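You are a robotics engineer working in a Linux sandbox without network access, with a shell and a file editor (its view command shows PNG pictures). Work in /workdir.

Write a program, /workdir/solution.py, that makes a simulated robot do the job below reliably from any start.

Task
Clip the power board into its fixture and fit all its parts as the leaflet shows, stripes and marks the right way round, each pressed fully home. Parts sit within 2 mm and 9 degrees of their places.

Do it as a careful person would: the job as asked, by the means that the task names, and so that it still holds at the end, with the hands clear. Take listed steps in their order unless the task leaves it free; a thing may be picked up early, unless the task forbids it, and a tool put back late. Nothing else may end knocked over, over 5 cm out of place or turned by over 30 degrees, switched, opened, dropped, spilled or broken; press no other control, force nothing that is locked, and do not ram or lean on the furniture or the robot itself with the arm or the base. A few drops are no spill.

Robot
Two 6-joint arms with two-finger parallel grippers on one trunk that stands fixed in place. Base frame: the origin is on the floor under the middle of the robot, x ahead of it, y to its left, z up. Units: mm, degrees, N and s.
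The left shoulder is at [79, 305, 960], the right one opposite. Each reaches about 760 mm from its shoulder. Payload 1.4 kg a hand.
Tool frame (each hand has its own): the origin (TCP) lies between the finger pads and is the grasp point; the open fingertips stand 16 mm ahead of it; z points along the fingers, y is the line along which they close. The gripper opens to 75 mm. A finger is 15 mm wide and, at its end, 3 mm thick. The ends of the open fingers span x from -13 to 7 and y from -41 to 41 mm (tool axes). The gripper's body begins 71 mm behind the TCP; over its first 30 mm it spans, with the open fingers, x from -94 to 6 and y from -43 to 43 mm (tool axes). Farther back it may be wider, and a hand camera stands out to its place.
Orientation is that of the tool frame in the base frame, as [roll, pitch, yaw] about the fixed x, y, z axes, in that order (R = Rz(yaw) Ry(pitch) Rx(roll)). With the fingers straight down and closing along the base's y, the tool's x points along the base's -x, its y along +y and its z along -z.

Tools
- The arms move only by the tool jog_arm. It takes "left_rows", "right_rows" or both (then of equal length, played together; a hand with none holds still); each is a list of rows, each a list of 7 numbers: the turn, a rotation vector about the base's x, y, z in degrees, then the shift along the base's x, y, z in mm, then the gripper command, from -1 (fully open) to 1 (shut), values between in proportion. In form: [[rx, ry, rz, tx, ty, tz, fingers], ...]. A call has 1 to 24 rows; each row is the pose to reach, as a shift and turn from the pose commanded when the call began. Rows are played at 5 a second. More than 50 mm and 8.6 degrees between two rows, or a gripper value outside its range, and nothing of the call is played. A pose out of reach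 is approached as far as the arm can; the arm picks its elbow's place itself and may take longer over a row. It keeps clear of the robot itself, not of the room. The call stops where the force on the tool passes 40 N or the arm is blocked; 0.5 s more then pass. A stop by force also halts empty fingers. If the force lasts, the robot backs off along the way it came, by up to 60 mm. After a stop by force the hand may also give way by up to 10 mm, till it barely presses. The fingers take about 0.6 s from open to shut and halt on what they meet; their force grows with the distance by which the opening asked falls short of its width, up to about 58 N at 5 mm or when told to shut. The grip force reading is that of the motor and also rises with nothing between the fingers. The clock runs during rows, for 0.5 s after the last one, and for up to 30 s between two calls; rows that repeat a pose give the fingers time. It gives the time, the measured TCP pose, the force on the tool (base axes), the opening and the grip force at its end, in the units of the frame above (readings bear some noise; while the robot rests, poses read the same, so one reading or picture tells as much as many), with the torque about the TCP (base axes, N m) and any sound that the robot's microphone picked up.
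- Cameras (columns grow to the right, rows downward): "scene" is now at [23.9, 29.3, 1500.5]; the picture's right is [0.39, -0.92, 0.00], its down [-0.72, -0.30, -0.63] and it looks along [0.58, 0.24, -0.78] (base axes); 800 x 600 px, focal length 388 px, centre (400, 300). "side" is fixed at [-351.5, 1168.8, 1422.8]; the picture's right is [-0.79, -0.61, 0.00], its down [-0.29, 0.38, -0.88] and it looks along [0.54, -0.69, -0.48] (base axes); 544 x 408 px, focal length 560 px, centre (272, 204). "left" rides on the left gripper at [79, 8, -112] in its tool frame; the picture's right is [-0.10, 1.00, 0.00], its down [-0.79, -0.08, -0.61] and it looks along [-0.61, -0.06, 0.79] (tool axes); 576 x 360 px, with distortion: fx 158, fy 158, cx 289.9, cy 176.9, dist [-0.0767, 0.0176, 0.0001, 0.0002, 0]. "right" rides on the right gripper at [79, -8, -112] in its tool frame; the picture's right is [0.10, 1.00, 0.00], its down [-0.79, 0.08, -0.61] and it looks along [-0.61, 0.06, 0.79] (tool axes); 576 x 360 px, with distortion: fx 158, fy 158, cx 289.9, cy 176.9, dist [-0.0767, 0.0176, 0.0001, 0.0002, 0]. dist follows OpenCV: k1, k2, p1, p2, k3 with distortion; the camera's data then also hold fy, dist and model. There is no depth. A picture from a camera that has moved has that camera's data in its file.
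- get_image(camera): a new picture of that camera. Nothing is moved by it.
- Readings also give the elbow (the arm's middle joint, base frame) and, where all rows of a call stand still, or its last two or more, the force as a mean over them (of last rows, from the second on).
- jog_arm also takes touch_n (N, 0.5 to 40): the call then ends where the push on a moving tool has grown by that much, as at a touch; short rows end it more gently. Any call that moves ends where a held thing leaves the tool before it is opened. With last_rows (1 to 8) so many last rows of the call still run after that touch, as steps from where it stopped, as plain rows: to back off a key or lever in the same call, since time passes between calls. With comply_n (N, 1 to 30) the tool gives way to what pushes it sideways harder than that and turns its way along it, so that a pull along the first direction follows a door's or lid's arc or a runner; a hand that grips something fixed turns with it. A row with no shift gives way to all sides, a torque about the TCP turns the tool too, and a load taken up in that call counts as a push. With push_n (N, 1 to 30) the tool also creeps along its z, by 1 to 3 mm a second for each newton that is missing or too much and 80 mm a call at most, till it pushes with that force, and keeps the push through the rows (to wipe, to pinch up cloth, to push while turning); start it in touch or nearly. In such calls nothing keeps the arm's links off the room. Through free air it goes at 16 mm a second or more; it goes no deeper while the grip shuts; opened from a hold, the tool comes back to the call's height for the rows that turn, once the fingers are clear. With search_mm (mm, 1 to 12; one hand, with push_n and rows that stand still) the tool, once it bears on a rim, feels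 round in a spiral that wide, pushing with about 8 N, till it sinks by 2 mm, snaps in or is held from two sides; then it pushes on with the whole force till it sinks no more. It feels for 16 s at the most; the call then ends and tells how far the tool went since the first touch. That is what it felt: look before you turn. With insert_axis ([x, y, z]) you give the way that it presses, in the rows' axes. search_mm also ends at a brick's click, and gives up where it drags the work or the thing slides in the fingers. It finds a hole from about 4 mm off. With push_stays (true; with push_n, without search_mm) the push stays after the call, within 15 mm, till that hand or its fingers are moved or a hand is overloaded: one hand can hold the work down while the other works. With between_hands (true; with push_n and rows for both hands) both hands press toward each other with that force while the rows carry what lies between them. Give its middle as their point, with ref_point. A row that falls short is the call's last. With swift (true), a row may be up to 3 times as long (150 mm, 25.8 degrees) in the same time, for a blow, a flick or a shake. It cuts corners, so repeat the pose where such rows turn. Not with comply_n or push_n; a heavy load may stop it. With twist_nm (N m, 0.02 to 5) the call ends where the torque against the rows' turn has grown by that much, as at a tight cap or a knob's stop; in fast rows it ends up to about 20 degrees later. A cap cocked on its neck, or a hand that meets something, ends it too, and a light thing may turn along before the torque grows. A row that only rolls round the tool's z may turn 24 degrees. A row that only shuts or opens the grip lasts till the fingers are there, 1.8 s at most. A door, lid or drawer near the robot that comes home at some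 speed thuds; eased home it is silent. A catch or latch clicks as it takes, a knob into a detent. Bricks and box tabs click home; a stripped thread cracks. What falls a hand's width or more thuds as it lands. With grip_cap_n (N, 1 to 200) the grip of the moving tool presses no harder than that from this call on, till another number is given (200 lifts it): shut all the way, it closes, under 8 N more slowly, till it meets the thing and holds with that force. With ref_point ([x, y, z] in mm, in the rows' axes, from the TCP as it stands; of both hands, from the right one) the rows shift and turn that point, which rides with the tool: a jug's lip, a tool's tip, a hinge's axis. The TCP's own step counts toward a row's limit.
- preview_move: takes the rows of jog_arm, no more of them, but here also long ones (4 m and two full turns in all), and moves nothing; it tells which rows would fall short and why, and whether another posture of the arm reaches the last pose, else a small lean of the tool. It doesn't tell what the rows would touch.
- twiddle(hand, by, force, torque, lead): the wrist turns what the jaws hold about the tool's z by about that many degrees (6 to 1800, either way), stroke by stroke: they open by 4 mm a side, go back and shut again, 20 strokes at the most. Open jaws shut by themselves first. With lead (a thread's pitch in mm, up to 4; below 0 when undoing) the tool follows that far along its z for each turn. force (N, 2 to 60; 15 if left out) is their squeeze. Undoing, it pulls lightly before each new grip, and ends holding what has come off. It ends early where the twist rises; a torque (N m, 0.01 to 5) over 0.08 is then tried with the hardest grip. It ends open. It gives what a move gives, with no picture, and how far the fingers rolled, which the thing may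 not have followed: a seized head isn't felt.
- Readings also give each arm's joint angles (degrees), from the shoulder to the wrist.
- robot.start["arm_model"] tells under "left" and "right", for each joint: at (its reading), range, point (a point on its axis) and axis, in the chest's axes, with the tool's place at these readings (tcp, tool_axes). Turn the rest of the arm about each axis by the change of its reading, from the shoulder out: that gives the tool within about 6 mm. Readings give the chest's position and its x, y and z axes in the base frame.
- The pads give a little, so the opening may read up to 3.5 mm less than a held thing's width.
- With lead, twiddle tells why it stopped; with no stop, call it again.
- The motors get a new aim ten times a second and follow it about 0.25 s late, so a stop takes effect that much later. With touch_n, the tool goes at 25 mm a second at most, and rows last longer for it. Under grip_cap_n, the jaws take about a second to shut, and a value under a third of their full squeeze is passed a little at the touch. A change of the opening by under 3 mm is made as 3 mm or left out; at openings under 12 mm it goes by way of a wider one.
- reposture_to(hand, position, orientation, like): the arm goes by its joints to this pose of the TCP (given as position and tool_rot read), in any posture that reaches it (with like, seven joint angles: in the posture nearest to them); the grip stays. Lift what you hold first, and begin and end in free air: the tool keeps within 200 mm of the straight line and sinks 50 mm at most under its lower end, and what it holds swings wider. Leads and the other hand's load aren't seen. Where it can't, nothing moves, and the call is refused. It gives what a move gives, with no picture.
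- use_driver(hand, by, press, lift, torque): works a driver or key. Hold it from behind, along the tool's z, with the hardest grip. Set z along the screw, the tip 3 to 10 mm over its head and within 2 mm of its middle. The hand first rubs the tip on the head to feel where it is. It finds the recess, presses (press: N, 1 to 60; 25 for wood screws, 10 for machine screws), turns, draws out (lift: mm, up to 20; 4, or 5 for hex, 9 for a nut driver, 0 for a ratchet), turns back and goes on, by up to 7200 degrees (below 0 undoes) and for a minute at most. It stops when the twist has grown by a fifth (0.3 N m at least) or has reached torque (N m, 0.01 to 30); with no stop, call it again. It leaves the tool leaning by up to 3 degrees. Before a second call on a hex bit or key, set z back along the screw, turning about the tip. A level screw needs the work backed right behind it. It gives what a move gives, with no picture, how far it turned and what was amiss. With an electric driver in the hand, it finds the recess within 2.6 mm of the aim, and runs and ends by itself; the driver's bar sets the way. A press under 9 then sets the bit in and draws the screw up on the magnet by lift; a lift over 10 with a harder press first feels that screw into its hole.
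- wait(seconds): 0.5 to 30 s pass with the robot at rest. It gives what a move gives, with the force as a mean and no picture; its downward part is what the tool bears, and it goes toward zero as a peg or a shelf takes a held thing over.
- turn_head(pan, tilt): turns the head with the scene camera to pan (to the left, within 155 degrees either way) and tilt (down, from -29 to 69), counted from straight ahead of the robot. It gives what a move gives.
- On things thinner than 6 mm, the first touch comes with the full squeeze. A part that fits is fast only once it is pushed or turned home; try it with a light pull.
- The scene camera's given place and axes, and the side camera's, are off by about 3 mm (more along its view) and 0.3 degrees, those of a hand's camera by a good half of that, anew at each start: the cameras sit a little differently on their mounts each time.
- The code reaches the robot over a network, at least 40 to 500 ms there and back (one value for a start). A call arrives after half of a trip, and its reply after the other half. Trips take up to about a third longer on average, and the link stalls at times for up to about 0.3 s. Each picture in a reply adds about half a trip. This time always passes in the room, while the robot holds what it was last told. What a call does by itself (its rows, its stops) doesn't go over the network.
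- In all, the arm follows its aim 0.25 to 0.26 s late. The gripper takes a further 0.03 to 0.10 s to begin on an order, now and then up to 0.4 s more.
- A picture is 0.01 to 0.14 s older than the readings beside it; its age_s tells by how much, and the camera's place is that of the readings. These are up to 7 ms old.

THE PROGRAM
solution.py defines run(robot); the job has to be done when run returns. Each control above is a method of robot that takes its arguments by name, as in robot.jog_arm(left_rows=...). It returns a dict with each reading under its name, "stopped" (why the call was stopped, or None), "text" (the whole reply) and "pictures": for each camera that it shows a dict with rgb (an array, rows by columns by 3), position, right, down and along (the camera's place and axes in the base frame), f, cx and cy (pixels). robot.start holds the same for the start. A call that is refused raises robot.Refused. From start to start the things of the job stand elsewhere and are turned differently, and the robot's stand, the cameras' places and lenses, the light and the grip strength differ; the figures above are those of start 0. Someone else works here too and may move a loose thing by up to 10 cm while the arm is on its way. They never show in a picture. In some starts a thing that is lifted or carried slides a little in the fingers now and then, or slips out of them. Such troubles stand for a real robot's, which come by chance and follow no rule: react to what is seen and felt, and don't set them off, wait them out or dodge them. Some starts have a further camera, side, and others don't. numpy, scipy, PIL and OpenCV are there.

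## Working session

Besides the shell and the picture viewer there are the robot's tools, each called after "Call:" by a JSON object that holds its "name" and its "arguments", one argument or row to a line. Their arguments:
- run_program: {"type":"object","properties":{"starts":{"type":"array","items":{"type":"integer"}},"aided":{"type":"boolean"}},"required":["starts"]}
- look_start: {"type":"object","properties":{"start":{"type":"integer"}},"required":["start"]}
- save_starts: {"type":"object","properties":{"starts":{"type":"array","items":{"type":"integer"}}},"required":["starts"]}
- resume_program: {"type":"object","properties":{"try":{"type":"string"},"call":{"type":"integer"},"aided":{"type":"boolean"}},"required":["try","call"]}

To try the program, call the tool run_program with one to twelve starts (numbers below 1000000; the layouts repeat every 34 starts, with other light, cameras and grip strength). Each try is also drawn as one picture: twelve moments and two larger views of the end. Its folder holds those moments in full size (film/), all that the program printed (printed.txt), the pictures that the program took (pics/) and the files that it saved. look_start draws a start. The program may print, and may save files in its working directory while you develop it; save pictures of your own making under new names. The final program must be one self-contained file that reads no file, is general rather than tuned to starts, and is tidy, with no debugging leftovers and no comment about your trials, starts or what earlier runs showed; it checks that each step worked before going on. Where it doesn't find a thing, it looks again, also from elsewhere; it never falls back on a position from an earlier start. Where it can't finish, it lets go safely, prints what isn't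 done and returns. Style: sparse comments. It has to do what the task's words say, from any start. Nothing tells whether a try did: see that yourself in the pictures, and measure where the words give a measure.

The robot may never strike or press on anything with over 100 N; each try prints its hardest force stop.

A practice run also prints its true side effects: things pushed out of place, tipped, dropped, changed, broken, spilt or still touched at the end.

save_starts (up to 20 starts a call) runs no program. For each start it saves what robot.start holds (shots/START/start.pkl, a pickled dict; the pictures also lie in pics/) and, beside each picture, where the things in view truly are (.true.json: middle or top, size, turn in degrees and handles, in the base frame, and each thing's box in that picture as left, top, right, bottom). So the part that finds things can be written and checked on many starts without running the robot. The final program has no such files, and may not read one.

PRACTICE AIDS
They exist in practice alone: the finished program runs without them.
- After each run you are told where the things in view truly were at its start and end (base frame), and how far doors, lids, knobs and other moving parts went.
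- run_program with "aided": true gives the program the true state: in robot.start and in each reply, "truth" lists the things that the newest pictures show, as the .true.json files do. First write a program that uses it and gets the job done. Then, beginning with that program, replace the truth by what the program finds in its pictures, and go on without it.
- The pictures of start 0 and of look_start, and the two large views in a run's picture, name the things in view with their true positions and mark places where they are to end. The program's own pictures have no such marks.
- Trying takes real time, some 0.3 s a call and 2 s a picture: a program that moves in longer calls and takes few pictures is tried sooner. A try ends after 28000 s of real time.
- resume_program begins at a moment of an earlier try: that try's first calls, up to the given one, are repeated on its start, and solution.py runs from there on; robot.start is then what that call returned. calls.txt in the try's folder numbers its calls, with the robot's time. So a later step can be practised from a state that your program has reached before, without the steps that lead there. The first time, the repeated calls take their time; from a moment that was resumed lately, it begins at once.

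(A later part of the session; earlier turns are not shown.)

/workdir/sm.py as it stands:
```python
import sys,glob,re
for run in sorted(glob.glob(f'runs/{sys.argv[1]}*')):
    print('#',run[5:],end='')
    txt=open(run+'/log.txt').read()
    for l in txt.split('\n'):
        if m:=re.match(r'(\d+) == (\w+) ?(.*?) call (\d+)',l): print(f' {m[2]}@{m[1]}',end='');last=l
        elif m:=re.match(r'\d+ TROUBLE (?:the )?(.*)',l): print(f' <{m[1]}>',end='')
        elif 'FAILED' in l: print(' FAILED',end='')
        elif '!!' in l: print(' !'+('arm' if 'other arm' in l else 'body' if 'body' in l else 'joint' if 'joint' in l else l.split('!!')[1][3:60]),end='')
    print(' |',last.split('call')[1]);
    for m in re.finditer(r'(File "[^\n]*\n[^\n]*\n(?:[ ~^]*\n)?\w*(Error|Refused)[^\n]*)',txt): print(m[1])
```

```bash
cd /workdir; ls; ls runs | tail -15; python sm.py 050 | head -120
```

```text
__pycache__
bad.pkl
build.py
cal.pkl
cr.py
crop.py
dabs.py
dbg.py
dev.py
devsol.py
dl.py
ds.py
e1.py
e2.py
e3.py
e4.py
e5.py
e6.py
e7.py
e8.py
e_.py
ed.py
ev.log
ev.pkl
ev.py
evs.py
exp.py
fits.py
full.py
geo.py
gv.py
kin.py
last.sh
lg.py
lib.py
lr.py
mem.log
mkdev.py
mock.py
mont.py
o1.txt
o2.txt
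odd.pkl
off.py
ortho.py
ov.py
p1.py
p2.py
p3.py
p4.py
p5.py
p6.py
pics
rot.py
runs
shots
sm.py
solution.py
src
src_bak13
src_bak15
src_bak16
src_ctx10
st.py
start0
sv.py
t1.py
t10.py
t100.py
t101.py
t102.py
t103.py
t104.py
t105.py
t106.py
t107.py
t108.py
t109.py
t11.py
t110.py
t111.py
t112.py
t113.py
t114.py
t115.py
t116.py
t117.py
t118.py
t12.py
t13.py
t14.py
t15.py
t16.py
t17.py
t18.py
t19.py
t2.py
t20.py
t21.py
t22.py
t23.py
t24.py
t25.py
t26.py
t27.py
t28.py
t3.py
t30.py
t31.py
t32.py
t33.py
t34.py
t4.py
t40.py
t41.py
t42.py
t43.py
t44.py
t45.py
t46.py
t47.py
t48.py
t49.py
t5.py
t50.py
t51.py
t52.py
t53.py
t54.py
t6.py
t60.py
t61.py
t62.py
t63.py
t64.py
t7.py
t70.py
t71.py
t72.py
t73.py
t74.py
t75.py
t76.py
t77.py
t78.py
t79.py
t8.py
t80.py
t81.py
t82.py
t83.py
t84.py
t85.py
t86.py
t87.py
t88.py
t89.py
t9.py
t90.py
t91.py
t92.py
t93.py
t94.py
t95.py
t96.py
t97.py
t98.py
tab.py
tl.py
tn.py
tune.py
v
vz.py
vz2.py
wt.py
049_start149
049_start150
049_start151
050_start152
050_start153
050_start154
050_start155
050_start156
050_start157
050_start158
050_start160
050_start164
050_start165
050_start166
050_start183
# 050_start152 0@0 1@70 2@253 3@340 4@364 5@381 6@403 7@419 8@539 9@676 <fuse is not where it was @fetch.pick.check> <fuse doesn't snap in @fill.fit_part.insert> <fuse doesn't snap in @fill.fit_part.insert> !stopped in row 8 (left hand): the force on the tool passe <left hand was stopped @fill.fit_part.hand_over [  0  88  29  84 -62  52] [ 46  49 110 -57  10 -82]> <left hand got no hold of the fuse @go_on_to.fill.fit_part [ -1  54  94  18 -76  82] [ 36  46  75  26 -17 -45]> <fuse is not where it was @set_aside.put_down.check> <fuse doesn't snap in @fill.fit_part.insert> !stopped in row 3 (right hand): the arm was blocked (hand  <right hand doesn't get to where it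 should @insert.snap_in.poke [-74  12  86  72   0   1] [ 38  41 117 -23  37  31]> !heard: snap'] 10@1455 <choke doesn't go in @go_on_to.fill.fit_part> 11@1667 12@1827 13@2000 14@2065 15@2136 !heard: snap'] 16@2293 !heard: snap'] 17@2413 <transformer doesn't go in @go_on_to.fill.fit_part> 18@2646 !heard: snap'] 19@2812 !heard: snap'] 20@2965 !stopped in row 3 (right hand): the arm was blocked; the c <large capacitor doesn't go in @go_on_to.fill.fit_part> !heard: snap'] 21@3214 22@3233 end@3247 |  1824 cpu 568 MB 304
# 050_start153 0@0 1@76 2@84 3@140 4@158 5@173 6@210 7@224 8@375 9@488 !heard: snap'] 10@581 11@668 12@849 13@984 14@1067 15@1184 !heard: snap'] 16@1323 !heard: snap'] 17@1440 !arm 18@1580 !heard: snap'] 19@1799 !stopped in row 3 (left hand): the arm was blocked; the co <large capacitor doesn't go in @go_on_to.fill.fit_part> !heard: snap'] 20@2133 !heard: snap'] 21@2312 22@2336 end@2342 |  1189 cpu 413 MB 290
# 050_start154 0@0 1@92 2@203 3@247 4@276 5@290 6@310 7@325 8@486 9@677 !stopped in row 3 (right hand): the arm was blocked (hand  <right hand doesn't get to where it should @insert.snap_in.poke [-74  11  87  72   0   1] [45 52 77 26 17 30]> <fuse doesn't snap in @fill.fit_part.insert> <fuse doesn't go in @go_on_to.fill.fit_part> !heard: snap'] <header doesn't sit right @fill.fit_part.insert> <header is not where it was @fill.fit_part.check> <header has to be gripped anew @attempt.go_on_to.fill> 10@1426 11@1506 12@1646 13@1771 14@1843 15@1924 !heard: snap'] 16@2050 !heard: snap'] 17@2165 18@2272 !heard: snap'] 19@2414 !heard: snap'] 20@2544 !heard: snap'] 21@2723 22@2749 end@2754 |  1473 cpu 491 MB 305
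# 050_start155 0@0 1@142 <large capacitor is not where it was @attempt.clear_fixture.check> <fuse is not where it was @attempt.clear_fixture.check> <large capacitor is not where it was @attempt.clear_fixture.check> <header is not where it was @clear_fixture.set_aside.pick> <fuse is not where it was @attempt.clear_fixture.check> <large capacitor is not where it was @attempt.clear_fixture.check> <four-way terminal is not where it was @attempt.clear_fixture.check> 2@1434 3@1494 4@1508 5@1524 6@1561 7@1576 8@1742 <header has to be gripped anew @attempt.go_on_to.fill> <header has to be gripped anew @attempt.go_on_to.fill> 9@2178 !heard: snap'] 10@2256 11@2329 12@2442 13@2594 14@2677 15@2735 !heard: snap'] 16@2864 !stopped in row 3 (right hand): the arm was blocked; the c <three-way terminal doesn't go in @go_on_to.fill.fit_part> !heard: snap'] <choke doesn't sit right @fill.fit_part.insert> !stopped in row 11 (right hand): the arm was blocked; the  !stopped in row 8 (right hand): the force on the tool pass !stopped in row 7 (right hand): the force on the tool pass <right arm has no clear way @gauge.gauge.meet [-73  12  86  72   0   2] [ 29  52  86   6 -39 -41]> !stopped in row 7 (right hand): the force on the tool pass !stopped in row 7 (right hand): the force on the tool pass <right arm has no clear way @gauge.gauge.meet [-73  12  86  72   0   2] [ 29  49  94  -7 -37 -36]> !stopped in row 14 (right hand): the held thing left the t <right hand lost its hold @meet.travel.follow [-73  12  86  72   0   2] [ 30  44  77  15 -33  12]> !stopped in row 11 (right hand): the arm was blocked; the  !stopped in row 6 (right hand): the force on the tool pass !stopped in row 6 (right hand): the force on the tool pass <right arm has no clear way @gauge.gauge.meet [-73  13  86  72   1   2] [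 32  58  69  26 -32 -45]> !stopped in row 7 (right hand): the force on the tool pass !stopped in row 6 (right hand): the force on the tool pass <right arm has no clear way @gauge.gauge.meet [-73  13  86  72   1   2] [ 30  55  78  14 -38 -43]> !stopped in row 11 (right hand): the force on the tool pas !stopped in row 8 (right hand): the force on the tool pass <right arm has no clear way @gauge.gauge.meet [-73  13  86  72   1   2] [ 30  55  79   9 -37 -24]> !stopped in row 9 (right hand): the force on the tool pass !stopped in row 9 (right hand): the force on the tool pass <right arm has no clear way @let_go.set_aside.put_down [-73  12  86  72   1   2] [ 30  52  84   2 -35 -17]> !stopped in row 3 (right hand): the held thing left the to <right hand lost its hold @meet.travel.follow [-73  13  86  72   1   2] [ 31  50  75  16 -31 -10]> FAILED 17@3241 !stopped in row 11 (right hand): the arm was blocked; the  !stopped in row 9 (right hand): the force on the tool pass !stopped in row 7 (right hand): the force on the tool pass <right arm has no clear way @gauge.gauge.meet [-74  11  85  73   0   1] [ 30  52  85   4 -37 -35]> !stopped in row 5 (right hand): the force on the tool pass !stopped in row 5 (right hand): the force on the tool pass <right arm has no clear way @gauge.gauge.meet [-74  11  86  73   0   1] [ 29  51  82  11 -40 -41]> !stopped (right hand): the held thing left the tool; the c <right hand lost its hold @put_down.travel.follow [-74  11  85  73   0   1] [22 52 70 14  0 -2]> !stopped in row 11 (right hand): the arm was blocked; the  !stopped in row 12 (right hand): the force on the tool pas !stopped in row 10 (right hand): the force on the tool pas <right hand lost its hold @meet.travel.follow [-74  12  86  72   1   1] [ 30  54  76  12 -33 -14]> !stopped in row 11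 (right hand): the arm was blocked; the  !stopped in row 6 (right hand): the force on the tool pass !stopped in row 6 (right hand): the force on the tool pass <right hand lost its hold @meet.travel.follow [-74  13  85  72   1   2] [ 33  46  87   6 -29 -54]> !stopped in row 11 (right hand): the arm was blocked; the  !stopped in row 8 (right hand): the force on the tool pass !stopped in row 7 (right hand): the force on the tool pass <right arm has no clear way @gauge.gauge.meet [-74  12  86  72   0   1] [ 30  50  88   3 -36 -40]> !stopped in row 5 (right hand): the held thing left the to <right hand lost its hold @meet.travel.follow [-74  12  86  72   0   1] [ 27  40  85  16 -32 -29]> !stopped in row 15 (right hand): the held thing left the t <right hand lost its hold @meet.travel.follow [-73  11  86  73   0   1] [ 49  46  83  15   7 -63]> !stopped in row 9 (right hand): the arm was blocked; the c !stopped in row 7 (right hand): the force on the tool pass !stopped in row 5 (right hand): the held thing left the to <right hand lost its hold @meet.travel.follow [-73  11  86  72   1   2] [ 37  35  85  31 -23 -62]> FAILED |  1245 cpu 1276 MB 284
# 050_start156 0@0 1@96 2@232 3@271 4@287 5@303 6@317 7@342 8@507 9@583 !heard: snap'] 10@692 11@772 !stopped in row 4 (left hand): the held thing left the too <left hand lost its hold @meet.travel.follow [ 63  43  70  75  10 -99] [-74  12  86  72   0   1]> 12@948 13@1089 14@1145 15@1235 !heard: snap'] 16@1371 !heard: snap'] 17@1501 18@1579 !arm <regulator doesn't go in @go_on_to.fill.fit_part> <regulator doesn't go in @go_on_to.fill.fit_part> !heard: snap'] 19@2132 !heard: snap'] 20@2326 !heard: snap'] 21@2469 <right hand doesn't get to where it should @face.travel.arrive [ 71   1 110  45  19  42] [ 10  48  52  71 -23 -54]> 22@2512 end@2519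 |  1312 cpu 474 MB 291
# 050_start157 0@0 1@83 2@133 3@182 4@195 5@211 6@228 7@252 8@400 9@506 !heard: snap'] 10@605 11@660 12@780 <small capacitor has to be gripped anew @attempt.go_on_to.fill> <right hand doesn't get to where it should @fit_part.fetch.pick [-74  11  87  72   0   1] [ 18  47  94  46 -20  79]> <right hand doesn't get to where it should @fit_part.fetch.pick [-74  11  87  72   0   1] [ 17  47  94  45 -20  78]> <right hand doesn't get to where it should @fit_part.fetch.pick [-74  11  87  72   0   1] [ 26  39 103  37   0  86]> <right hand doesn't get to where it should @fetch.set_aside.pick [-74  11  87  72   0   1] [ 52  53  92  47  32 -63]> <right hand doesn't get to where it should @fit_part.fetch.pick [-74  11  87  72   0   1] [ 16  47  99  40 -28  75]> <right hand doesn't get to where it should @fit_part.fetch.pick [-74  11  87  72   0   1] [26 46 90 52 -3 86]> <right hand doesn't get to where it should @fit_part.fetch.pick [-74  11  87  72   0   1] [25 47 88 54 -4 87]> <right hand doesn't get to where it should @fit_part.fetch.pick [-74  11  87  72   0   1] [ 28  39 102  40 -23 -87]> <right hand doesn't get to where it should @fit_part.fetch.pick [-74  11  87  72   0   1] [ 15  46 102  36 -30  76]> FAILED 13@1170 14@1244 <right hand doesn't get to where it should @insert.travel.arrive [-74  11  86  72   0   1] [ 29  59  58  46 -34 -39]> <right hand doesn't get to where it should @insert.travel.arrive [-74  11  86  72   0   1] [ 30  60  57  46 -36 -42]> <left hand doesn't get to where it should @insert.travel.arrive [ 26  41  90  17 -41 -59] [-74  11  86  72   1   1]> <left hand doesn't get to where it should @insert.travel.arrive [ 26  42  89  20 -38 -57] [-74  11  86  72   1   1]> <left hand doesn't get to where it should @insert.travel.arrive [ 25  42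  90  21 -35 -56] [-74  11  86  72   1   1]> <right hand doesn't get to where it should @fit_part.fetch.pick [-74  11  87  71   0   1] [ 54  36 125 -24  32  41]> <right hand doesn't get to where it should @fit_part.fetch.pick [-74  11  86  71   0   1] [ 54  37 123 -19  34  46]> <left hand doesn't get to where it should @insert.travel.arrive [ 25  43  87  30 -29 -35] [-74  11  87  72   0   1]> <left hand doesn't get to where it should @insert.travel.arrive [ 29  37  85  29 -19 -53] [-74  13  85  72   0   1]> <left hand doesn't get to where it should @insert.travel.arrive [ 27  38  87  29 -22 -52] [-74  13  85  72   0   1]> FAILED 15@1678 <left hand doesn't get to where it should @insert.travel.arrive [ 23  45  76  45 -24 -27] [-74  11  87  71   0   1]> <left hand doesn't get to where it should @insert.travel.arrive [ 24  46  77  42 -25 -30] [-74  11  87  71   0   1]> <right hand doesn't get to where it should @insert.travel.arrive [-74  11  86  72   0   1] [ 27  50  71  34 -28 -36]> <right hand doesn't get to where it should @insert.travel.arrive [-74  11  86  72   0   1] [ 27  49  66  43 -28 -38]> <right hand doesn't get to where it should @insert.travel.arrive [-74  11  86  72   0   1] [ 28  52  64  44 -28 -43]> <right hand doesn't get to where it should @insert.travel.arrive [-74  11  87  71   0   1] [ 23  47  64  52 -32 -43]> <right hand doesn't get to where it should @insert.travel.arrive [-74  11  87  71   0   1] [ 24  50  62  53 -32 -47]> <right hand doesn't get to where it should @insert.travel.arrive [-74  11  87  71   0   1] [ 25  52  60  53 -32 -51]> <right hand doesn't get to where it should @fit_part.fetch.pick [-74  11  86  72   0   1] [ 52  47  88  48   1 -83]> <right hand doesn't get to where it should @fit_part.fetch.pick [-75  11  87  71   0   1] [ 52  46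  89  47   0 -83]> FAILED |  885 cpu 373 MB 258
# 050_start158 0@0 1@129 2@353 3@399 4@421 5@438 6@459 7@484 8@604 !arm !stopped in row 5 (left hand): the held thing left the too <left hand lost its hold @meet.travel.follow [ 37  39 100 -16 -19  -1] [-74  12  86  72   0   1]> <header has to be gripped anew @attempt.go_on_to.fill> <header has to be gripped anew @attempt.go_on_to.fill> <header has to be gripped anew @attempt.go_on_to.fill> <right hand doesn't get to where it should @fit_part.fetch.pick [-75  11  87  72   0   1] [ 64  68  47  50  -5 -16]> 9@1270 !heard: snap'] 10@1398 11@1454 12@1634 13@1950 14@2070 15@2134 !heard: snap'] 16@2277 !heard: snap'] 17@2424 18@2524 <regulator is not where it was @fill.fit_part.check> <regulator is not where it was @fill.fit_part.check> !heard: snap'] 19@2787 !heard: snap'] 20@2942 !arm !heard: snap'] 21@3128 !arm 22@3155 end@3166 |  1444 cpu 556 MB 305
# 050_start160 0@0 1@102 2@236 3@280 4@297 5@312 6@337 7@353 8@514 !stopped in row 9 (right hand): the held thing left the to <right hand lost its hold @meet.travel.follow [-74  12  85  73   0   1] [ 14  33  98  24 -20 -43]> !stopped in row 15 (right hand): the held thing left the t <right hand lost its hold @meet.travel.follow [-74  12  85  73   0   1] [ 11  41  84  31 -46  12]> <left hand doesn't get to where it should @meet.travel.arrive [ -2  39  88  15 -20  58] [ 13  50  63  56 -42   7]> <right hand got no hold of the header @go_on_to.fill.fit_part [  4  61  92 -54 -71  80] [ 14  83  55 -58 -76 104]> <header has to be gripped anew @attempt.go_on_to.fill> <left hand doesn't get to where it should @fit_part.fetch.pick [ 26  58  76  55  22 -74] [ 14  83  55 -59 -76 105]> <right hand doesn't get to where it should @insert.travel.arrive [-74  11  87  71   0   1] [ 28  57  50  52 -21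 -50]> <right hand doesn't get to where it should @insert.travel.arrive [-74  11  87  71   0   1] [ 27  59  49  55 -22 -55]> <left hand doesn't get to where it should @insert.travel.arrive [ 28  56  72  14 -35 -28] [-74  11  87  72   0   1]> <left hand doesn't get to where it should @insert.travel.arrive [ 28  56  71  14 -36 -32] [-74  11  87  72   0   1]> FAILED 9@1213 !stopped in row 2 (left hand): the force on the tool passe <left hand doesn't get to where it should @insert.snap_in.poke [32 48 80 35 20 37] [-74  12  85  73   0   1]> <fuse is not where it was @fill.fit_part.check> <fuse is not where it was @fetch.pick.check> <fuse can't be got at @fetch.set_aside.shove> <fuse is not where it was @fill.fit_part.check> <fuse is not where it was @fill.fit_part.check> <right hand doesn't get to where it should @fit_part.fetch.pick [-74  11  88  71   0   2] [24 59 77 -2 11 18]> <right hand doesn't get to where it should @fit_part.fetch.pick [-74  11  88  71   0   2] [26 57 78  1 17 18]> <fuse is not where it was @fill.fit_part.check> <left hand doesn't get to where it should @fetch.set_aside.pick [  6  59  77  11 -40 -20] [-74  11  87  72   0   1]> FAILED 10@3352 <left hand doesn't get to where it should @insert.travel.arrive [ 24  54  56  58 -23 -62] [ 11  56  74   6 -29  70]> <left hand doesn't get to where it should @insert.travel.arrive [ 24  55  57  59 -19 -61] [ 11  56  74   6 -29  70]> <left hand doesn't get to where it should @insert.travel.arrive [ 22  46  75  31 -27 -28] [  8  61  59  17 -49  73]> <left hand doesn't get to where it should @insert.travel.arrive [ 22  46  74  34 -27 -33] [  8  62  59  17 -49  73]> <left hand doesn't get to where it should @insert.travel.arrive [ 22  45  72  38 -28 -33] [  8  62  59  17 -49  73]> <left hand doesn't get to where it should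 @insert.travel.arrive [ 24  45  76  38 -10 -63] [-74  11  87  72   0   1]> <left hand doesn't get to where it should @insert.travel.arrive [ 23  45  76  41 -13 -62] [-74  11  87  72   0   1]> <left hand doesn't get to where it should @insert.travel.arrive [ 23  43  73  46 -14 -62] [-74  11  87  72   0   1]> 11@3749 <right hand doesn't get to where it should @fetch.set_aside.pick [ 19  47  75  46 -25 -60] [20 63 73 -2 15 16]> <right hand doesn't get to where it should @fetch.set_aside.pick [ 19  47  75  46 -25 -60] [20 63 73 -1 15 17]> <right hand doesn't get to where it should @fetch.set_aside.pick [ 19  47  75  46 -25 -60] [20 62 74 -2 14 15]> <right hand doesn't get to where it should @fetch.set_aside.pick [ 19  47  75  46 -25 -60] [20 62 75 -2 15 17]> <right hand doesn't get to where it should @fetch.set_aside.pick [ 19  47  75  46 -25 -60] [18 62 75 -2  7 14]> <right hand doesn't get to where it should @fetch.set_aside.pick [ 19  47  75  46 -25 -60] [19 61 79 -8  9 13]> <right hand doesn't get to where it should @fetch.set_aside.pick [ 19  47  75  46 -25 -60] [20 61 77 -5 14 16]> <left hand doesn't get to where it should @insert.travel.arrive [40 38 98 -2  7 -2] [-74  11  87  72   0   1]> <left hand doesn't get to where it should @insert.travel.arrive [ 40  61  49  61   9 -85] [-74  12  86  72   0   1]> <left hand doesn't get to where it should @insert.travel.arrive [ 40  63  49  61  10 -89] [-74  12  86  72   0   1]> FAILED |  1419 cpu 1539 MB 260
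# 050_start164 0@0 1@107 2@156 3@197 4@213 5@227 6@241 7@265 8@617 !heard: thud', 'stopped in row 9 (left hand): the held thi <left hand lost its hold @meet.travel.follow [ 26  22 108  52   5 -49] [-74  12  86  72   0   2]> 9@837 !heard: snap'] 10@966 11@1085 12@1226 13@1364 14@1499 <right hand doesn't get to where it should @fit_part.fetch.pick [-75  11  87  72   0   1] [ 13  71  43  69 -16 -94]> 15@1582 <four-way terminal has to be gripped anew @attempt.go_on_to.fill> !heard: snap'] 16@1799 !heard: snap'] 17@1988 18@2066 !heard: snap'] 19@2187 <large capacitor doesn't go in @go_on_to.fill.fit_part> !stopped in row 3 (right hand): the arm was blocked; the c !heard: snap'] 20@2608 !arm <large capacitor doesn't go in @go_on_to.fill.fit_part> <large capacitor doesn't go in @go_on_to.fill.fit_part> !heard: snap'] 21@3199 22@3215 end@3224 |  1640 cpu 621 MB 293
# 050_start165 0@0 1@219 2@314 3@358 4@372 5@386 6@400 7@422 8@598 !stopped in row 1 (right hand): the force on the tool pass 9@704 <left hand doesn't get to where it should @fill.fit_part.insert [31 65 44 72  2 29] [-74  12  86  72   0   1]> !heard: snap'] 10@800 11@867 12@1014 13@1134 14@1214 15@1349 !heard: snap'] 16@1472 !heard: snap'] 17@1575 !arm !arm !arm !arm !arm 18@1654 !heard: snap'] 19@1778 !heard: snap'] 20@1888 !heard: snap'] 21@2049 22@2075 end@2080 |  1085 cpu 482 MB 290
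# 050_start166 0@0 1@84 2@156 3@212 4@230 5@244 6@259 7@292 8@458 <header doesn't sit right @fill.fit_part.insert> 9@713 !heard: snap'] 10@819 11@886 12@1029 13@1157 14@1227 15@1298 !heard: snap'] 16@1438 !heard: snap'] 17@1565 18@1690 !heard: snap'] 19@1796 <right hand doesn't get to where it should @fit_part.fetch.pick [-74  11  87  71   0   1] [ 51  79  29  51 -24 100]> !heard: snap'] 20@1942 !heard: snap'] 21@2161 22@2177 end@2185 |  1183 cpu 401 MB 283
# 050_start183 0@0 1@90 2@247 <there is no good grasp on the board @attempt.lay_board> <there is no good grasp on the board @attempt.lay_board> <there is no good grasp on the board @attempt.lay_board> 3@810 4@821 5@855 6@870 7@884 8@1160 9@1271 <fuse doesn't go in @go_on_to.fill.fit_part> !heard: snap'] 10@1419 11@1471 12@1607 <small capacitor doesn't go in @go_on_to.fill.fit_part> 13@2006 14@2078 15@2139 <right hand got no hold of the four-way terminal @go_on_to.fill.fit_part [ 24  64  52  30 -48 100] [ -2  47 112 -55 -72  55]> <right hand got no hold of the four-way terminal @go_on_to.fill.fit_part [ 24  70  54  20 -48  99] [ -2  57  88  -6 -79  19]> !heard: snap'] 16@2440 <right hand doesn't get to where it should @fill.fit_part.hand_over [ 51  55  93 -46  41 103] [ -3  52  73  53 -52 105]> !heard: snap'] 17@2597 18@2666 !heard: snap'] 19@2818 !heard: snap'] 20@3052 <large capacitor is not where it was @fill.fit_part.check> !heard: snap'] 21@3224 22@3251 end@3259 |  1770 cpu 801 MB 309
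```

```bash
cd /workdir; cat src/i_work.py
```

```text
# ---------------------------------------------------------------- handling

def raised(T, height):
    """A tool pose lifted without taking a finger toward what lies between them."""
    return shifted(T, height * unit(UP - T[2, 1] * T[:3, 1]))


def squared(kind, T):
    """How a part comes to sit in the tool frame when the fingers shut on it, and its width there."""
    across = T[1, :3]
    axis = int(np.argmax(np.abs(across)))
    if kind.axis is None or axis == kind.axis:
        normal = np.sign(across[axis]) * np.eye(3)[axis]
    else:
        normal, axis = unit(across * (np.arange(3) != kind.axis)), 1
    face = next(face for face in (*kind.pinches, *kind.makeshift, kind.ends) if face.across == axis)
    T = turned(T, rotation(np.cross(T[:3, :3] @ normal, (0, 1, 0))), apply(T, face.centre))
    return shifted(T, (0, -apply(T, face.centre)[1], 0)), round(2 * face.half[axis])


class Hunt:
    """The search for the holes that a held thing goes into: it is dabbed down wherever they are likeliest to be.

    A spot is a shift along x and y and a turn, given as the way that it takes the pins."""

    def __init__(self, bench, part, base, seat, level, doubt):
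        self.bench, self.arm, self.part, self.base, self.seat = bench, part.holder, part, base, seat
        self.spin = part.kind.alike[np.argmin(angle(base.T @ seat @ part.kind.alike, part.world))]
        self.lever = max(max(map(norm, part.model.legs), default=90), 11)
        self.guesses = CHANCE.multivariate_normal(np.zeros(6), doubt, 600)[:, [0, 1, 5]] * (1, 1, self.lever) * CHANCE.choice((1, 1, 2), (600, 1))
        self.level, self.highest, self.landings, self.bias, self.spot = level, level + 2.2, np.zeros((0, 4)), np.zeros(3), None

    def over(self, *heights):
        turn = rz(self.spot[2] / self.lever)
        return [self.base.T @ self.seat @ pose(turn, (*self.spot[:2], self.level + z)) @ self.spin @ inv(self.part.T) for z in heights]

    def stance(self):
        """The thing's spot and height by the camera alone, as a load bends the arm more than it reads."""
        view, board = View(self.bench, self.arm), self.part is self.bench.board
        self.view = view
        off = inv(view.glance(self.base) @ self.seat) @ (view.glance(self.part) if board else self.part.world) @ inv(self.spin)
        return np.r_[off[:2, 3], heading(off) * self.lever, apply(off, BOARD_CORNERS * board)[:, 2].max()]

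    def likeliest(self):
        """The best spot to try next; where it has dipped a little, the place was right and the turn wrong."""
        close = np.exp(-cdist(self.guesses, self.landings[:, :3]) ** 2)
        above, z = np.exp(-cdist(self.guesses[:, :2], self.landings[:, :2]) ** 2), self.landings[:, 3]
        dipped = (z < self.level - 1) | (z < np.minimum(maximum_filter(z, 3), self.level) - 0.45) & (self.part.kind.axis == 2)
        odds = np.where(dipped, 0.15 + above - 0.7 * close, 1 - 0.6 * close - 0.3 * above).prod(1)
        return self.guesses[np.argmax(np.exp(-cdist(self.guesses, self.guesses) ** 2 / 1.5) @ odds)]

    def dab(self, push, spot=None):
        """Sets the thing down once; gives how far it sank."""
        rise = [] if self.spot is None else self.over(-2, -1, 0, 2, 4)
        self.spot = (self.likeliest() if spot is None else spot) - self.bias
        try:
            self.arm.settle(*self.over(6), 2, via=rise + self.over(6))
        except Trouble:
            self.arm.reset()
            self.arm.settle(*self.over(6), 2)
        self.arm.bear(push, apply(self.base.T @ self.seat, self.part.model.middle), *self.over(4, 2.5, 1, -0.5, -2))
        self.landings = np.r_[self.landings, [self.stance()]]
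        self.bias += (self.landings[-1, :3] - self.spot - self.bias) / (min(len(self.landings), 4) + 0.4)
        self.level = min(np.percentile(self.landings[:, 3], 70, method="higher"), self.highest)
        self.bench.dabbed(self.part, len(self.landings), self.spot, self.landings[-1], self.level)
        return self.level - self.landings[-1, 3]

    def leave(self):
        self.arm.glide(*self.over(-2, 0, 3, 6, 35), step=10)


class Worker(Planner):
    def look(self, arm, *things, least=0.4):
        view = View(self, arm)
        return all([view.observe(thing, least) for thing in things])

    def examine(self, view, part):
        """Finds a part that may have shifted, and which way round it is."""
        scale = 0.4 if part is self.board else 1
        if not part.holder:
            self.belief.blur(part, part.doubt((1.5, 1.5, 0.1), (0.3, 0.3, 3 * scale)))
        for least in (0.5, 0.6):
            if part.rivals:
                view.weigh(part)
            if view.observe(part, least):
                return True
            self.belief.blur(part, part.doubt((3, 0.05, 3), (1, 9 * scale, 1)) if part.holder else part.doubt((6, 6, 0.5), (2, 2, 10 * scale)))
        return False

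    def check(self, part):
        """Looks at a loose part from new sides till it is clear how it lies; tells whether it came to that."""
        arm, misses = self.nearer(part.middle), 0
        self.make_way(arm, part.middle)
        for _ in range(3):
            if not self.face(arm, part):
                break
            view, before = View(self, arm), part.T
            if self.examine(view, part):
                if not part.doubtful and angle(before, part.T) < 12:
                    return True
            elif part is self.board or not self.refind(view, part):
                misses += 1
                if misses > 1:
                    self.forget(part)
        return False

    def refind(self, view, part):
        found = self.classify(view.picture(part), part.middle, [part.name])
        for score, _, name, guesses in found:
            if name == part.name and score > 0.6 * found[0][0]:
                self.recognise(view, part, guesses)
                return True
        return False

    def meet(self, part, options, distance):
        """Brings a held part and the other hand together; gives the option that this came to."""
        giver, taker = part.holder, self.other(part.holder)
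        for A, option in self.meetings(part, options, distance) if len(options) else []:
            goal = giver.joints(A)
            if not self.passable(giver, goal) or self.room(giver, A[None]) < 20:
                self.park(taker)
            now, giver.q = giver.q, goal
            clear = self.passable(taker, taker.joints(back(part.world @ option.T[0], distance)))
            giver.q = now
            if clear:
                self.travel(giver, goal)
                self.travel(taker, back(part.world @ option.T[0], distance), min(option.width[0] + 15, 75) if distance else None)
                return option

    def gauge(self, part):
        """Shows a held part to the other hand's camera, to learn how it sits in the fingers."""
        arm, helper = part.holder, self.other(part.holder)
        self.belief.blur(part, part.doubt((1.5, 0, 1.5), (0.3, 4, 0.3)) + spread(0, 11 * (np.arange(3) == part.kind.axis)))
        for k in range(4):
            if not self.meet(part, self.showings(part), 0):
                self.park(helper)
                continue
            views, before = [View(self, helper), View(self, arm)], part.T
            for view in views:
                view.take_bearings()
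            seen = all([self.examine(view, part) for view in views])
            part.gauged = views[1].in_hand(part, part.T).T
            sure = not part.doubtful and self.belief.of(part)[5, 5] < rad(2) ** 2
            if seen and angle(before, part.T) < 8 and norm(before[:3, 3] - part.T[:3, 3]) < 4 and (sure or k > 1):
                return
        if part.gauged is None:
            part.gauged = View(self, arm).in_hand(part, part.T).T

    def unmoved(self, part, view):
        """Whether a part still sits in the fingers as it was gauged."""
        now, then = view.in_hand(part, part.gauged), view.in_hand(part, part.gauged, 0.04)
        a, b = (view.picture().project(apply(view.arm.tool @ T, part.model.hull)) for T in (now.T, part.gauged))
        moved = self.slid(norm(a - b, axis=1).mean()) > 1.8 + 0.7 * part.slides and now.gain > then.gain + 15
        if moved or max(now.match, then.match) < 0.3 - 0.15 * part.slides:
            part.gauged, part.slides = None, part.slides + 1
        return part.gauged is not None

    def slid(self, x):
        return x

    def seize(self, arm, part):
        arm.grip(0)
        T, width = squared(part.kind, inv(arm.tool) @ part.world)
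        if not width - 4.5 - PIN * (abs(T[1, 2]) > 0.9) < arm.gap < width + 3:
            arm.grip(min(width + 14, 75))
            return False
        giver, opening = part.holder, part.width + 12
        part.put(T, spread((1.2, 0.1, 1.2), (0.7, 3, 0.7), pose(T[:3, :3].T, apply(inv(T), TIP))), arm)
        part.width, part.merit, part.tried, part.proof = width, 1, [], UNPROVEN
        arm.clamped, arm.weight = arm.gap, part.kind.weight
        if giver:
            giver.grip(opening)
        return True

    def release(self, part, spare=12, rise=40):
        arm = part.holder
        part.put(part.world, spread(1, 20 / norm(part.model.box.half) + 0.5, pose(None, part.model.middle)))
        arm.grip(part.width + spare)
        arm.glide(raised(arm.tool, 12), raised(arm.tool, rise), step=10)

    def hold_plate(self, part):
        """Where a gripped part stands in the holes of a plate, holds that down with the other hand, and gives that hand."""
        helper = self.other(part.holder)
        for touch in self.footholds(helper, part):
            self.travel(helper, shifted(touch, 25 * UP), 10)
            helper.bear(14, None, *[shifted(touch, z * UP) for z in (15, 8, 4, 2, 0, -2)])
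            return helper

    def pick(self, arm, part, grasp):
        G, twist = grasp.T[0], 1 - np.abs(grasp.T[0, :3, 1]).max() if part.kind.axis is None else 0
        part.tried.append(G)
        self.make_way(arm, part.middle)
        self.travel(arm, raised(part.T @ G, 30), min(grasp.width[0] + 15 + 80 * twist, 75))
        view, before = View(self, arm), part.T
        seen, part.dazzling = self.examine(view, part) or view.in_place(part) or part.dazzling, False
        if not seen or norm(apply(before, part.model.middle) - part.middle) > 12 or angle(before, part.T) > 20:
            part.dazzling = self.check(part) and not seen and part.lies_at(before, 4, 6)
            return False
        arm.settle(raised(part.T @ G, 10), 2, 10)
        self.look(arm, part)
        arm.settle(part.T @ G, 1.2, 5)
        held, level = self.seize(arm, part), arm.tip[2]
        helper = held and self.hold_plate(part)
        arm.glide(raised(arm.tool, 10), shifted(arm.tool, 35 * UP), step=10)
        if not held:
            self.forget(part)
        if part is not self.board:
            part.unsettle()
            part.suspect(part.kind.flips, -50)
            for pull in (14, 20, 26, 32):
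                if arm.tip[2] < level + 15:
                    arm.bear(-pull, part.middle)
                    arm.bear(0, part.middle)
        if helper:
            helper.bear(0)
            helper.glide(shifted(helper.tool, 30 * UP), step=10)
        return True

    def shove(self, part):
        """Pushes a thing that can't be gripped where it lies a little way, with the shut fingers."""
        arm = self.nearer(part.middle)
        for way, touch in self.shoves(arm, part):
            self.make_way(arm, part.middle)
            self.travel(arm, shifted(touch, 30 * UP), 4)
            arm.settle(touch, 2)
            arm.glide(*[shifted(touch, d * way + z * UP) for d, z in ((30, 0), (24, 2), (24, 30))], step=5)
            part.put(shifted(part.T, 22 * way), part.doubt((8, 8, 3), (4, 4, 15)))
            part.unsettle()
            return self.check(part)
        self.forget(part, "can't be got at")

    def forget(self, part, why="is not where it was"):
        if part is self.board:
            self.board = None
        else:
            self.parts.remove(part)
            self.duds.append((part.name, part.middle))
        raise Trouble(f"the {part.name} {why}")

    def put_down(self, part, place):
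        arm = part.holder
        self.make_way(arm, place[:3, 3])
        self.travel(arm, shifted(place, 25 * UP) @ inv(part.T))
        arm.glide(*[shifted(place, z * UP) @ inv(part.T) for z in (6, 3, 0, -2, -3.5)], step=8)
        self.release(part)
        part.put(place, part.doubt((5, 5, 1), (4, 4, 8)))
        part.unsettle()
        self.examine(View(self, arm), part)
        self.check(part)

    def hand_over(self, part, options):
        """Passes a part to the other hand; tells whether there is a way to."""
        giver, taker = part.holder, self.other(part.holder)
        grasp = self.meet(part, options, 55)
        if not grasp:
            return False
        view = View(self, giver)
        view.take_bearings()
        if not self.unmoved(part, view):
            return True
        for distance in (25, 8, 0):
            view = View(self, taker)
            view.take_bearings()
            if not view.observe(part, 0.4) and distance > 20:
                part.gauged = None
                return True
            taker.settle(back(part.world @ grasp.T[0], distance), 1 + distance / 15, 5 + distance / 4)
        free = giver if self.seize(taker, part) else taker
        free.glide(back(free.tool, 15), back(free.tool, 55), step=10)
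        if free is taker:
            raise Trouble(f"the {taker.hand} hand got no hold of the {part.name}")
        return True

    def dabbed(self, *a):
        pass

    def press(self, arm, point, kind):
        """Bears down harder and harder till something snaps, short of the force at which the robot would back off."""
        start = arm.tool
        for push in [push for push in (8, 17, *range(23, 48 * kind.snaps, 4)) if push > arm.push]:
            if self.rig.snapped or not arm.bear(push, point, start) or norm(arm.force) > 33:
                break
            self.pressed(arm, push)
        arm.bear(0, point, shifted(start, min((arm.tool - start)[2, 3], 0) * UP))
        self.pressed(arm, 0)

    def pressed(self, *a):
        pass

    def lay_on(self, part, slot):
        """Sets the fuse down on its clips, again and again till it is midway between the holder's ends."""
        hunt = Hunt(self, part, self.board, slot.entry, 0, np.eye(6))
        for k in range(16):
            hunt.dab(1, np.zeros(3))
            if (np.abs(hunt.landings[-1, :2]) < np.array([0.35, 1.2]) + 0.04 * k).all():
                return True
        hunt.leave()
        return False

    def poke(self, arm, touch, point, kind):
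        """Presses on a point with the fingertips."""
        arm.opening = 10
        arm.settle(shifted(touch, 9 * UP), 0.8)
        arm.glide(*[shifted(touch, z * UP) for z in (7, 5, 3, 1, -1)])
        self.press(arm, point, kind)
        arm.glide(shifted(arm.tool, 15 * UP), step=10)
        arm.opening = 44
        arm.glide(shifted(arm.tool, 25 * UP), step=10)

    def snap_in(self, arm, part, slot, R):
        """Presses the fuse through its clips, if it lies right on them."""
        view = View(self, arm)
        view.observe(self.board)
        entry = self.board.T @ slot.entry
        part.put(entry, spread((2, 1, 2), 3))
        seen, off = view.observe(part, 0.4), (inv(entry) @ part.T)[:3, 3]
        self.dabbed(part, 99, off, off, seen)
        for depth in (3, 4) if not seen or (np.abs(off) < (1, 2.5, 9)).all() else ():
            if not self.rig.snapped:
                point = entry[:3, 3] - depth * UP
                self.poke(arm, pose(R, point - R @ (0.75, 0, 21)), point, part.kind)
        if not self.rig.snapped:
            raise Trouble("the fuse doesn't snap in")

    def tamp(self, arm, part):
        """Presses on a part's top."""
        point = apply(part.T, (*part.model.middle[:2], part.model.box.corners[:, 2].max()))
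        for touch in self.touches(arm, point, part)[:1]:
            self.make_way(arm, point)
            self.travel(arm, shifted(touch, 20 * UP), 10)
            self.look(arm, self.board)
            self.poke(arm, touch, point, part.kind)

    def feel_in(self, hunt, slot, toward):
        """Dabs till the pins drop in, and presses. The first dab goes wide, to learn how high the part stands on its pins."""
        arm, part, snaps = hunt.arm, hunt.part, hunt.part.kind.snaps
        push, presses = 12 if snaps else 7, 0
        hunt.dab(push, (-3.5 * np.sign(slot.place[0]), 0, 0))
        hunt.guesses += 0.6 * (hunt.level - PIN - 0.2) * toward * (hunt.level > 2.5)
        for k in range(15):
            if self.rig.snapped or k > 2 and hunt.level < 1.3 or k > 4 and hunt.level >= hunt.highest:
                break
            sunk = hunt.dab(push)
            if sunk > (0.9 - 0.15 * snaps if hunt.level > 1.3 else 3):
                if snaps or sunk < 3.8:
                    self.press(arm, part.middle, part.kind)
                    sunk, presses = hunt.level - hunt.stance()[3], presses + (snaps and sunk > 1.2)
                if sunk > 4.6 or self.unmoved(part, hunt.view) and sunk > 3.3 + snaps:
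                    return True
                if part.gauged is None or arm.adrift or presses > 1:
                    break
        return False

    def push_home(self, part, slot):
        """Finds the holes and presses the part in; lifts it clear again if that fails."""
        arm, home = part.holder, False
        toward = unit(apply(inv(self.board.T @ slot.seat), arm.eye) * (1, 1, 0))
        doubt = part.doubt((0.55, 0.45, 0.55), (0.7, 2, 0.7)) + spread(0, (0, 0, 4 * (part.kind.axis == 2)))
        doubt[:3, :3] += 0.4 * np.outer(toward, toward)
        hunt = Hunt(self, part, self.board, slot.seat, PIN, doubt)
        with suppress(Trouble):
            home = self.feel_in(hunt, slot, toward)
        if home or self.rig.snapped:
            arm.bear(0, part.middle)
            return True
        hunt.leave()
        return False

    def insert(self, part, slot):
        """Fits the part that a hand holds; tells whether it got to try."""
        arm, fuse = part.holder, part.name == "fuse"
        seat = slot.entry @ part.kind.alike[self.fitting(arm, part, self.board.T @ slot.entry, part.grasp)[1][0]]
        goal = self.board.T @ seat
        self.make_way(arm, goal[:3, 3])
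        high = next(h for h in (14, 24, 34, 44, 54) if h > 50 or self.room(arm, (shifted(goal, h * UP) @ inv(part.T))[None], True)[0] > 8)
        self.travel(arm, shifted(goal, high * UP) @ inv(part.T))
        view = View(self, arm)
        view.observe(self.board)
        if not self.unmoved(part, view):
            return False
        arm.settle(shifted(self.board.T @ seat, high * UP) @ inv(part.T), 1.5)
        self.rig.snapped = False
        if not (self.lay_on if fuse else self.push_home)(part, slot):
            part.gauged = None
            part.suspect(part.kind.flips, -5)
            raise Trouble(f"the {part.name} doesn't go in")
        R = arm.tool[:3, :3]
        self.release(part, 12 if fuse else 6)
        if fuse:
            self.snap_in(arm, part, slot, R)
        part.slot, part.rivals, part.credit = slot, [], 40
        part.put(self.board.T @ slot.seat, part.doubt(0.3, 0.5))
        for presser in (arm, self.other(arm)):
            if part.kind.snaps and not self.rig.snapped:
                self.tamp(arm := presser, part)
        part.proof = FELT if self.rig.snapped or not part.kind.snaps else UNPROVEN
        self.audit(arm, part)
        return True

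    def sits(self, part, view):
        """Whether a picture shows a part down in its seat, level and the right way round; the more is known of it, the less is asked."""
        seat, picture, middle = self.board.T @ part.slot.seat, view.picture(part), part.model.middle
        found = fit(picture, part.model, seat, part.doubt((0.7, 0.7, 3), (3, 3, 1)))
        self.note(view, part, found)
        off, eye, axis = inv(seat) @ found.T, apply(inv(seat), view.arm.eye), 0 if part.kind.axis == 0 else 2
        self.turned_round(off)
        way = apply(off, middle) - middle
        shift = norm(np.cross(way, unit(eye - middle))) if part.proof >= FELT else abs(way[2])
        most, tilt = (3, 15) if part.proof >= SEEN else (2.2, 7)
        if part.proof == SETTLED:
            return found.convincing(0.25)
        if not (found.convincing(0.4) or found.match > 0.7) or shift > most or off[axis, axis] < math.cos(rad(tilt)):
            return False
        right, wrong = (fit(picture, part.model, seat @ pose(rz(a)), spread(0.7, 1), (0.7, 0, 0)).gain for a in (0, math.pi))
        part.credit += (right - wrong) * part.kind.marked
        part.eyes.append(eye)
        part.proof = max(part.proof, SEEN)
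        return part.credit > 0

    def fitted(self):
        return [part for part in self.parts if part.slot]

    def audit(self, arm, *parts):
        """Makes sure that some parts sit right, and the other fitted ones in sight; what doesn't counts as loose again."""
        view = View(self, arm)
        if view.observe(self.board):
            parts += tuple(part for part in self.fitted() if part not in parts and view.shows(part))
        amiss = [part for part in parts if not self.sits(part, view)]
        for part in list(amiss):
            for looker in (arm, arm, self.other(arm), self.other(arm)):
                if part in amiss and self.face(looker, part):
                    view = View(self, looker)
                    view.observe(self.board)
                    amiss = [other for other in amiss if not ((other is part or view.shows(other)) and self.sits(other, view))]
        for part in amiss:
            part.slot = None
            part.put(part.T, part.doubt(3, 6))
            part.suspect(part.kind.flips, -10)
        if amiss:
            raise Trouble(f"the {amiss[0].name} doesn't sit right")

    def turned_round(self, *a):
        pass
```

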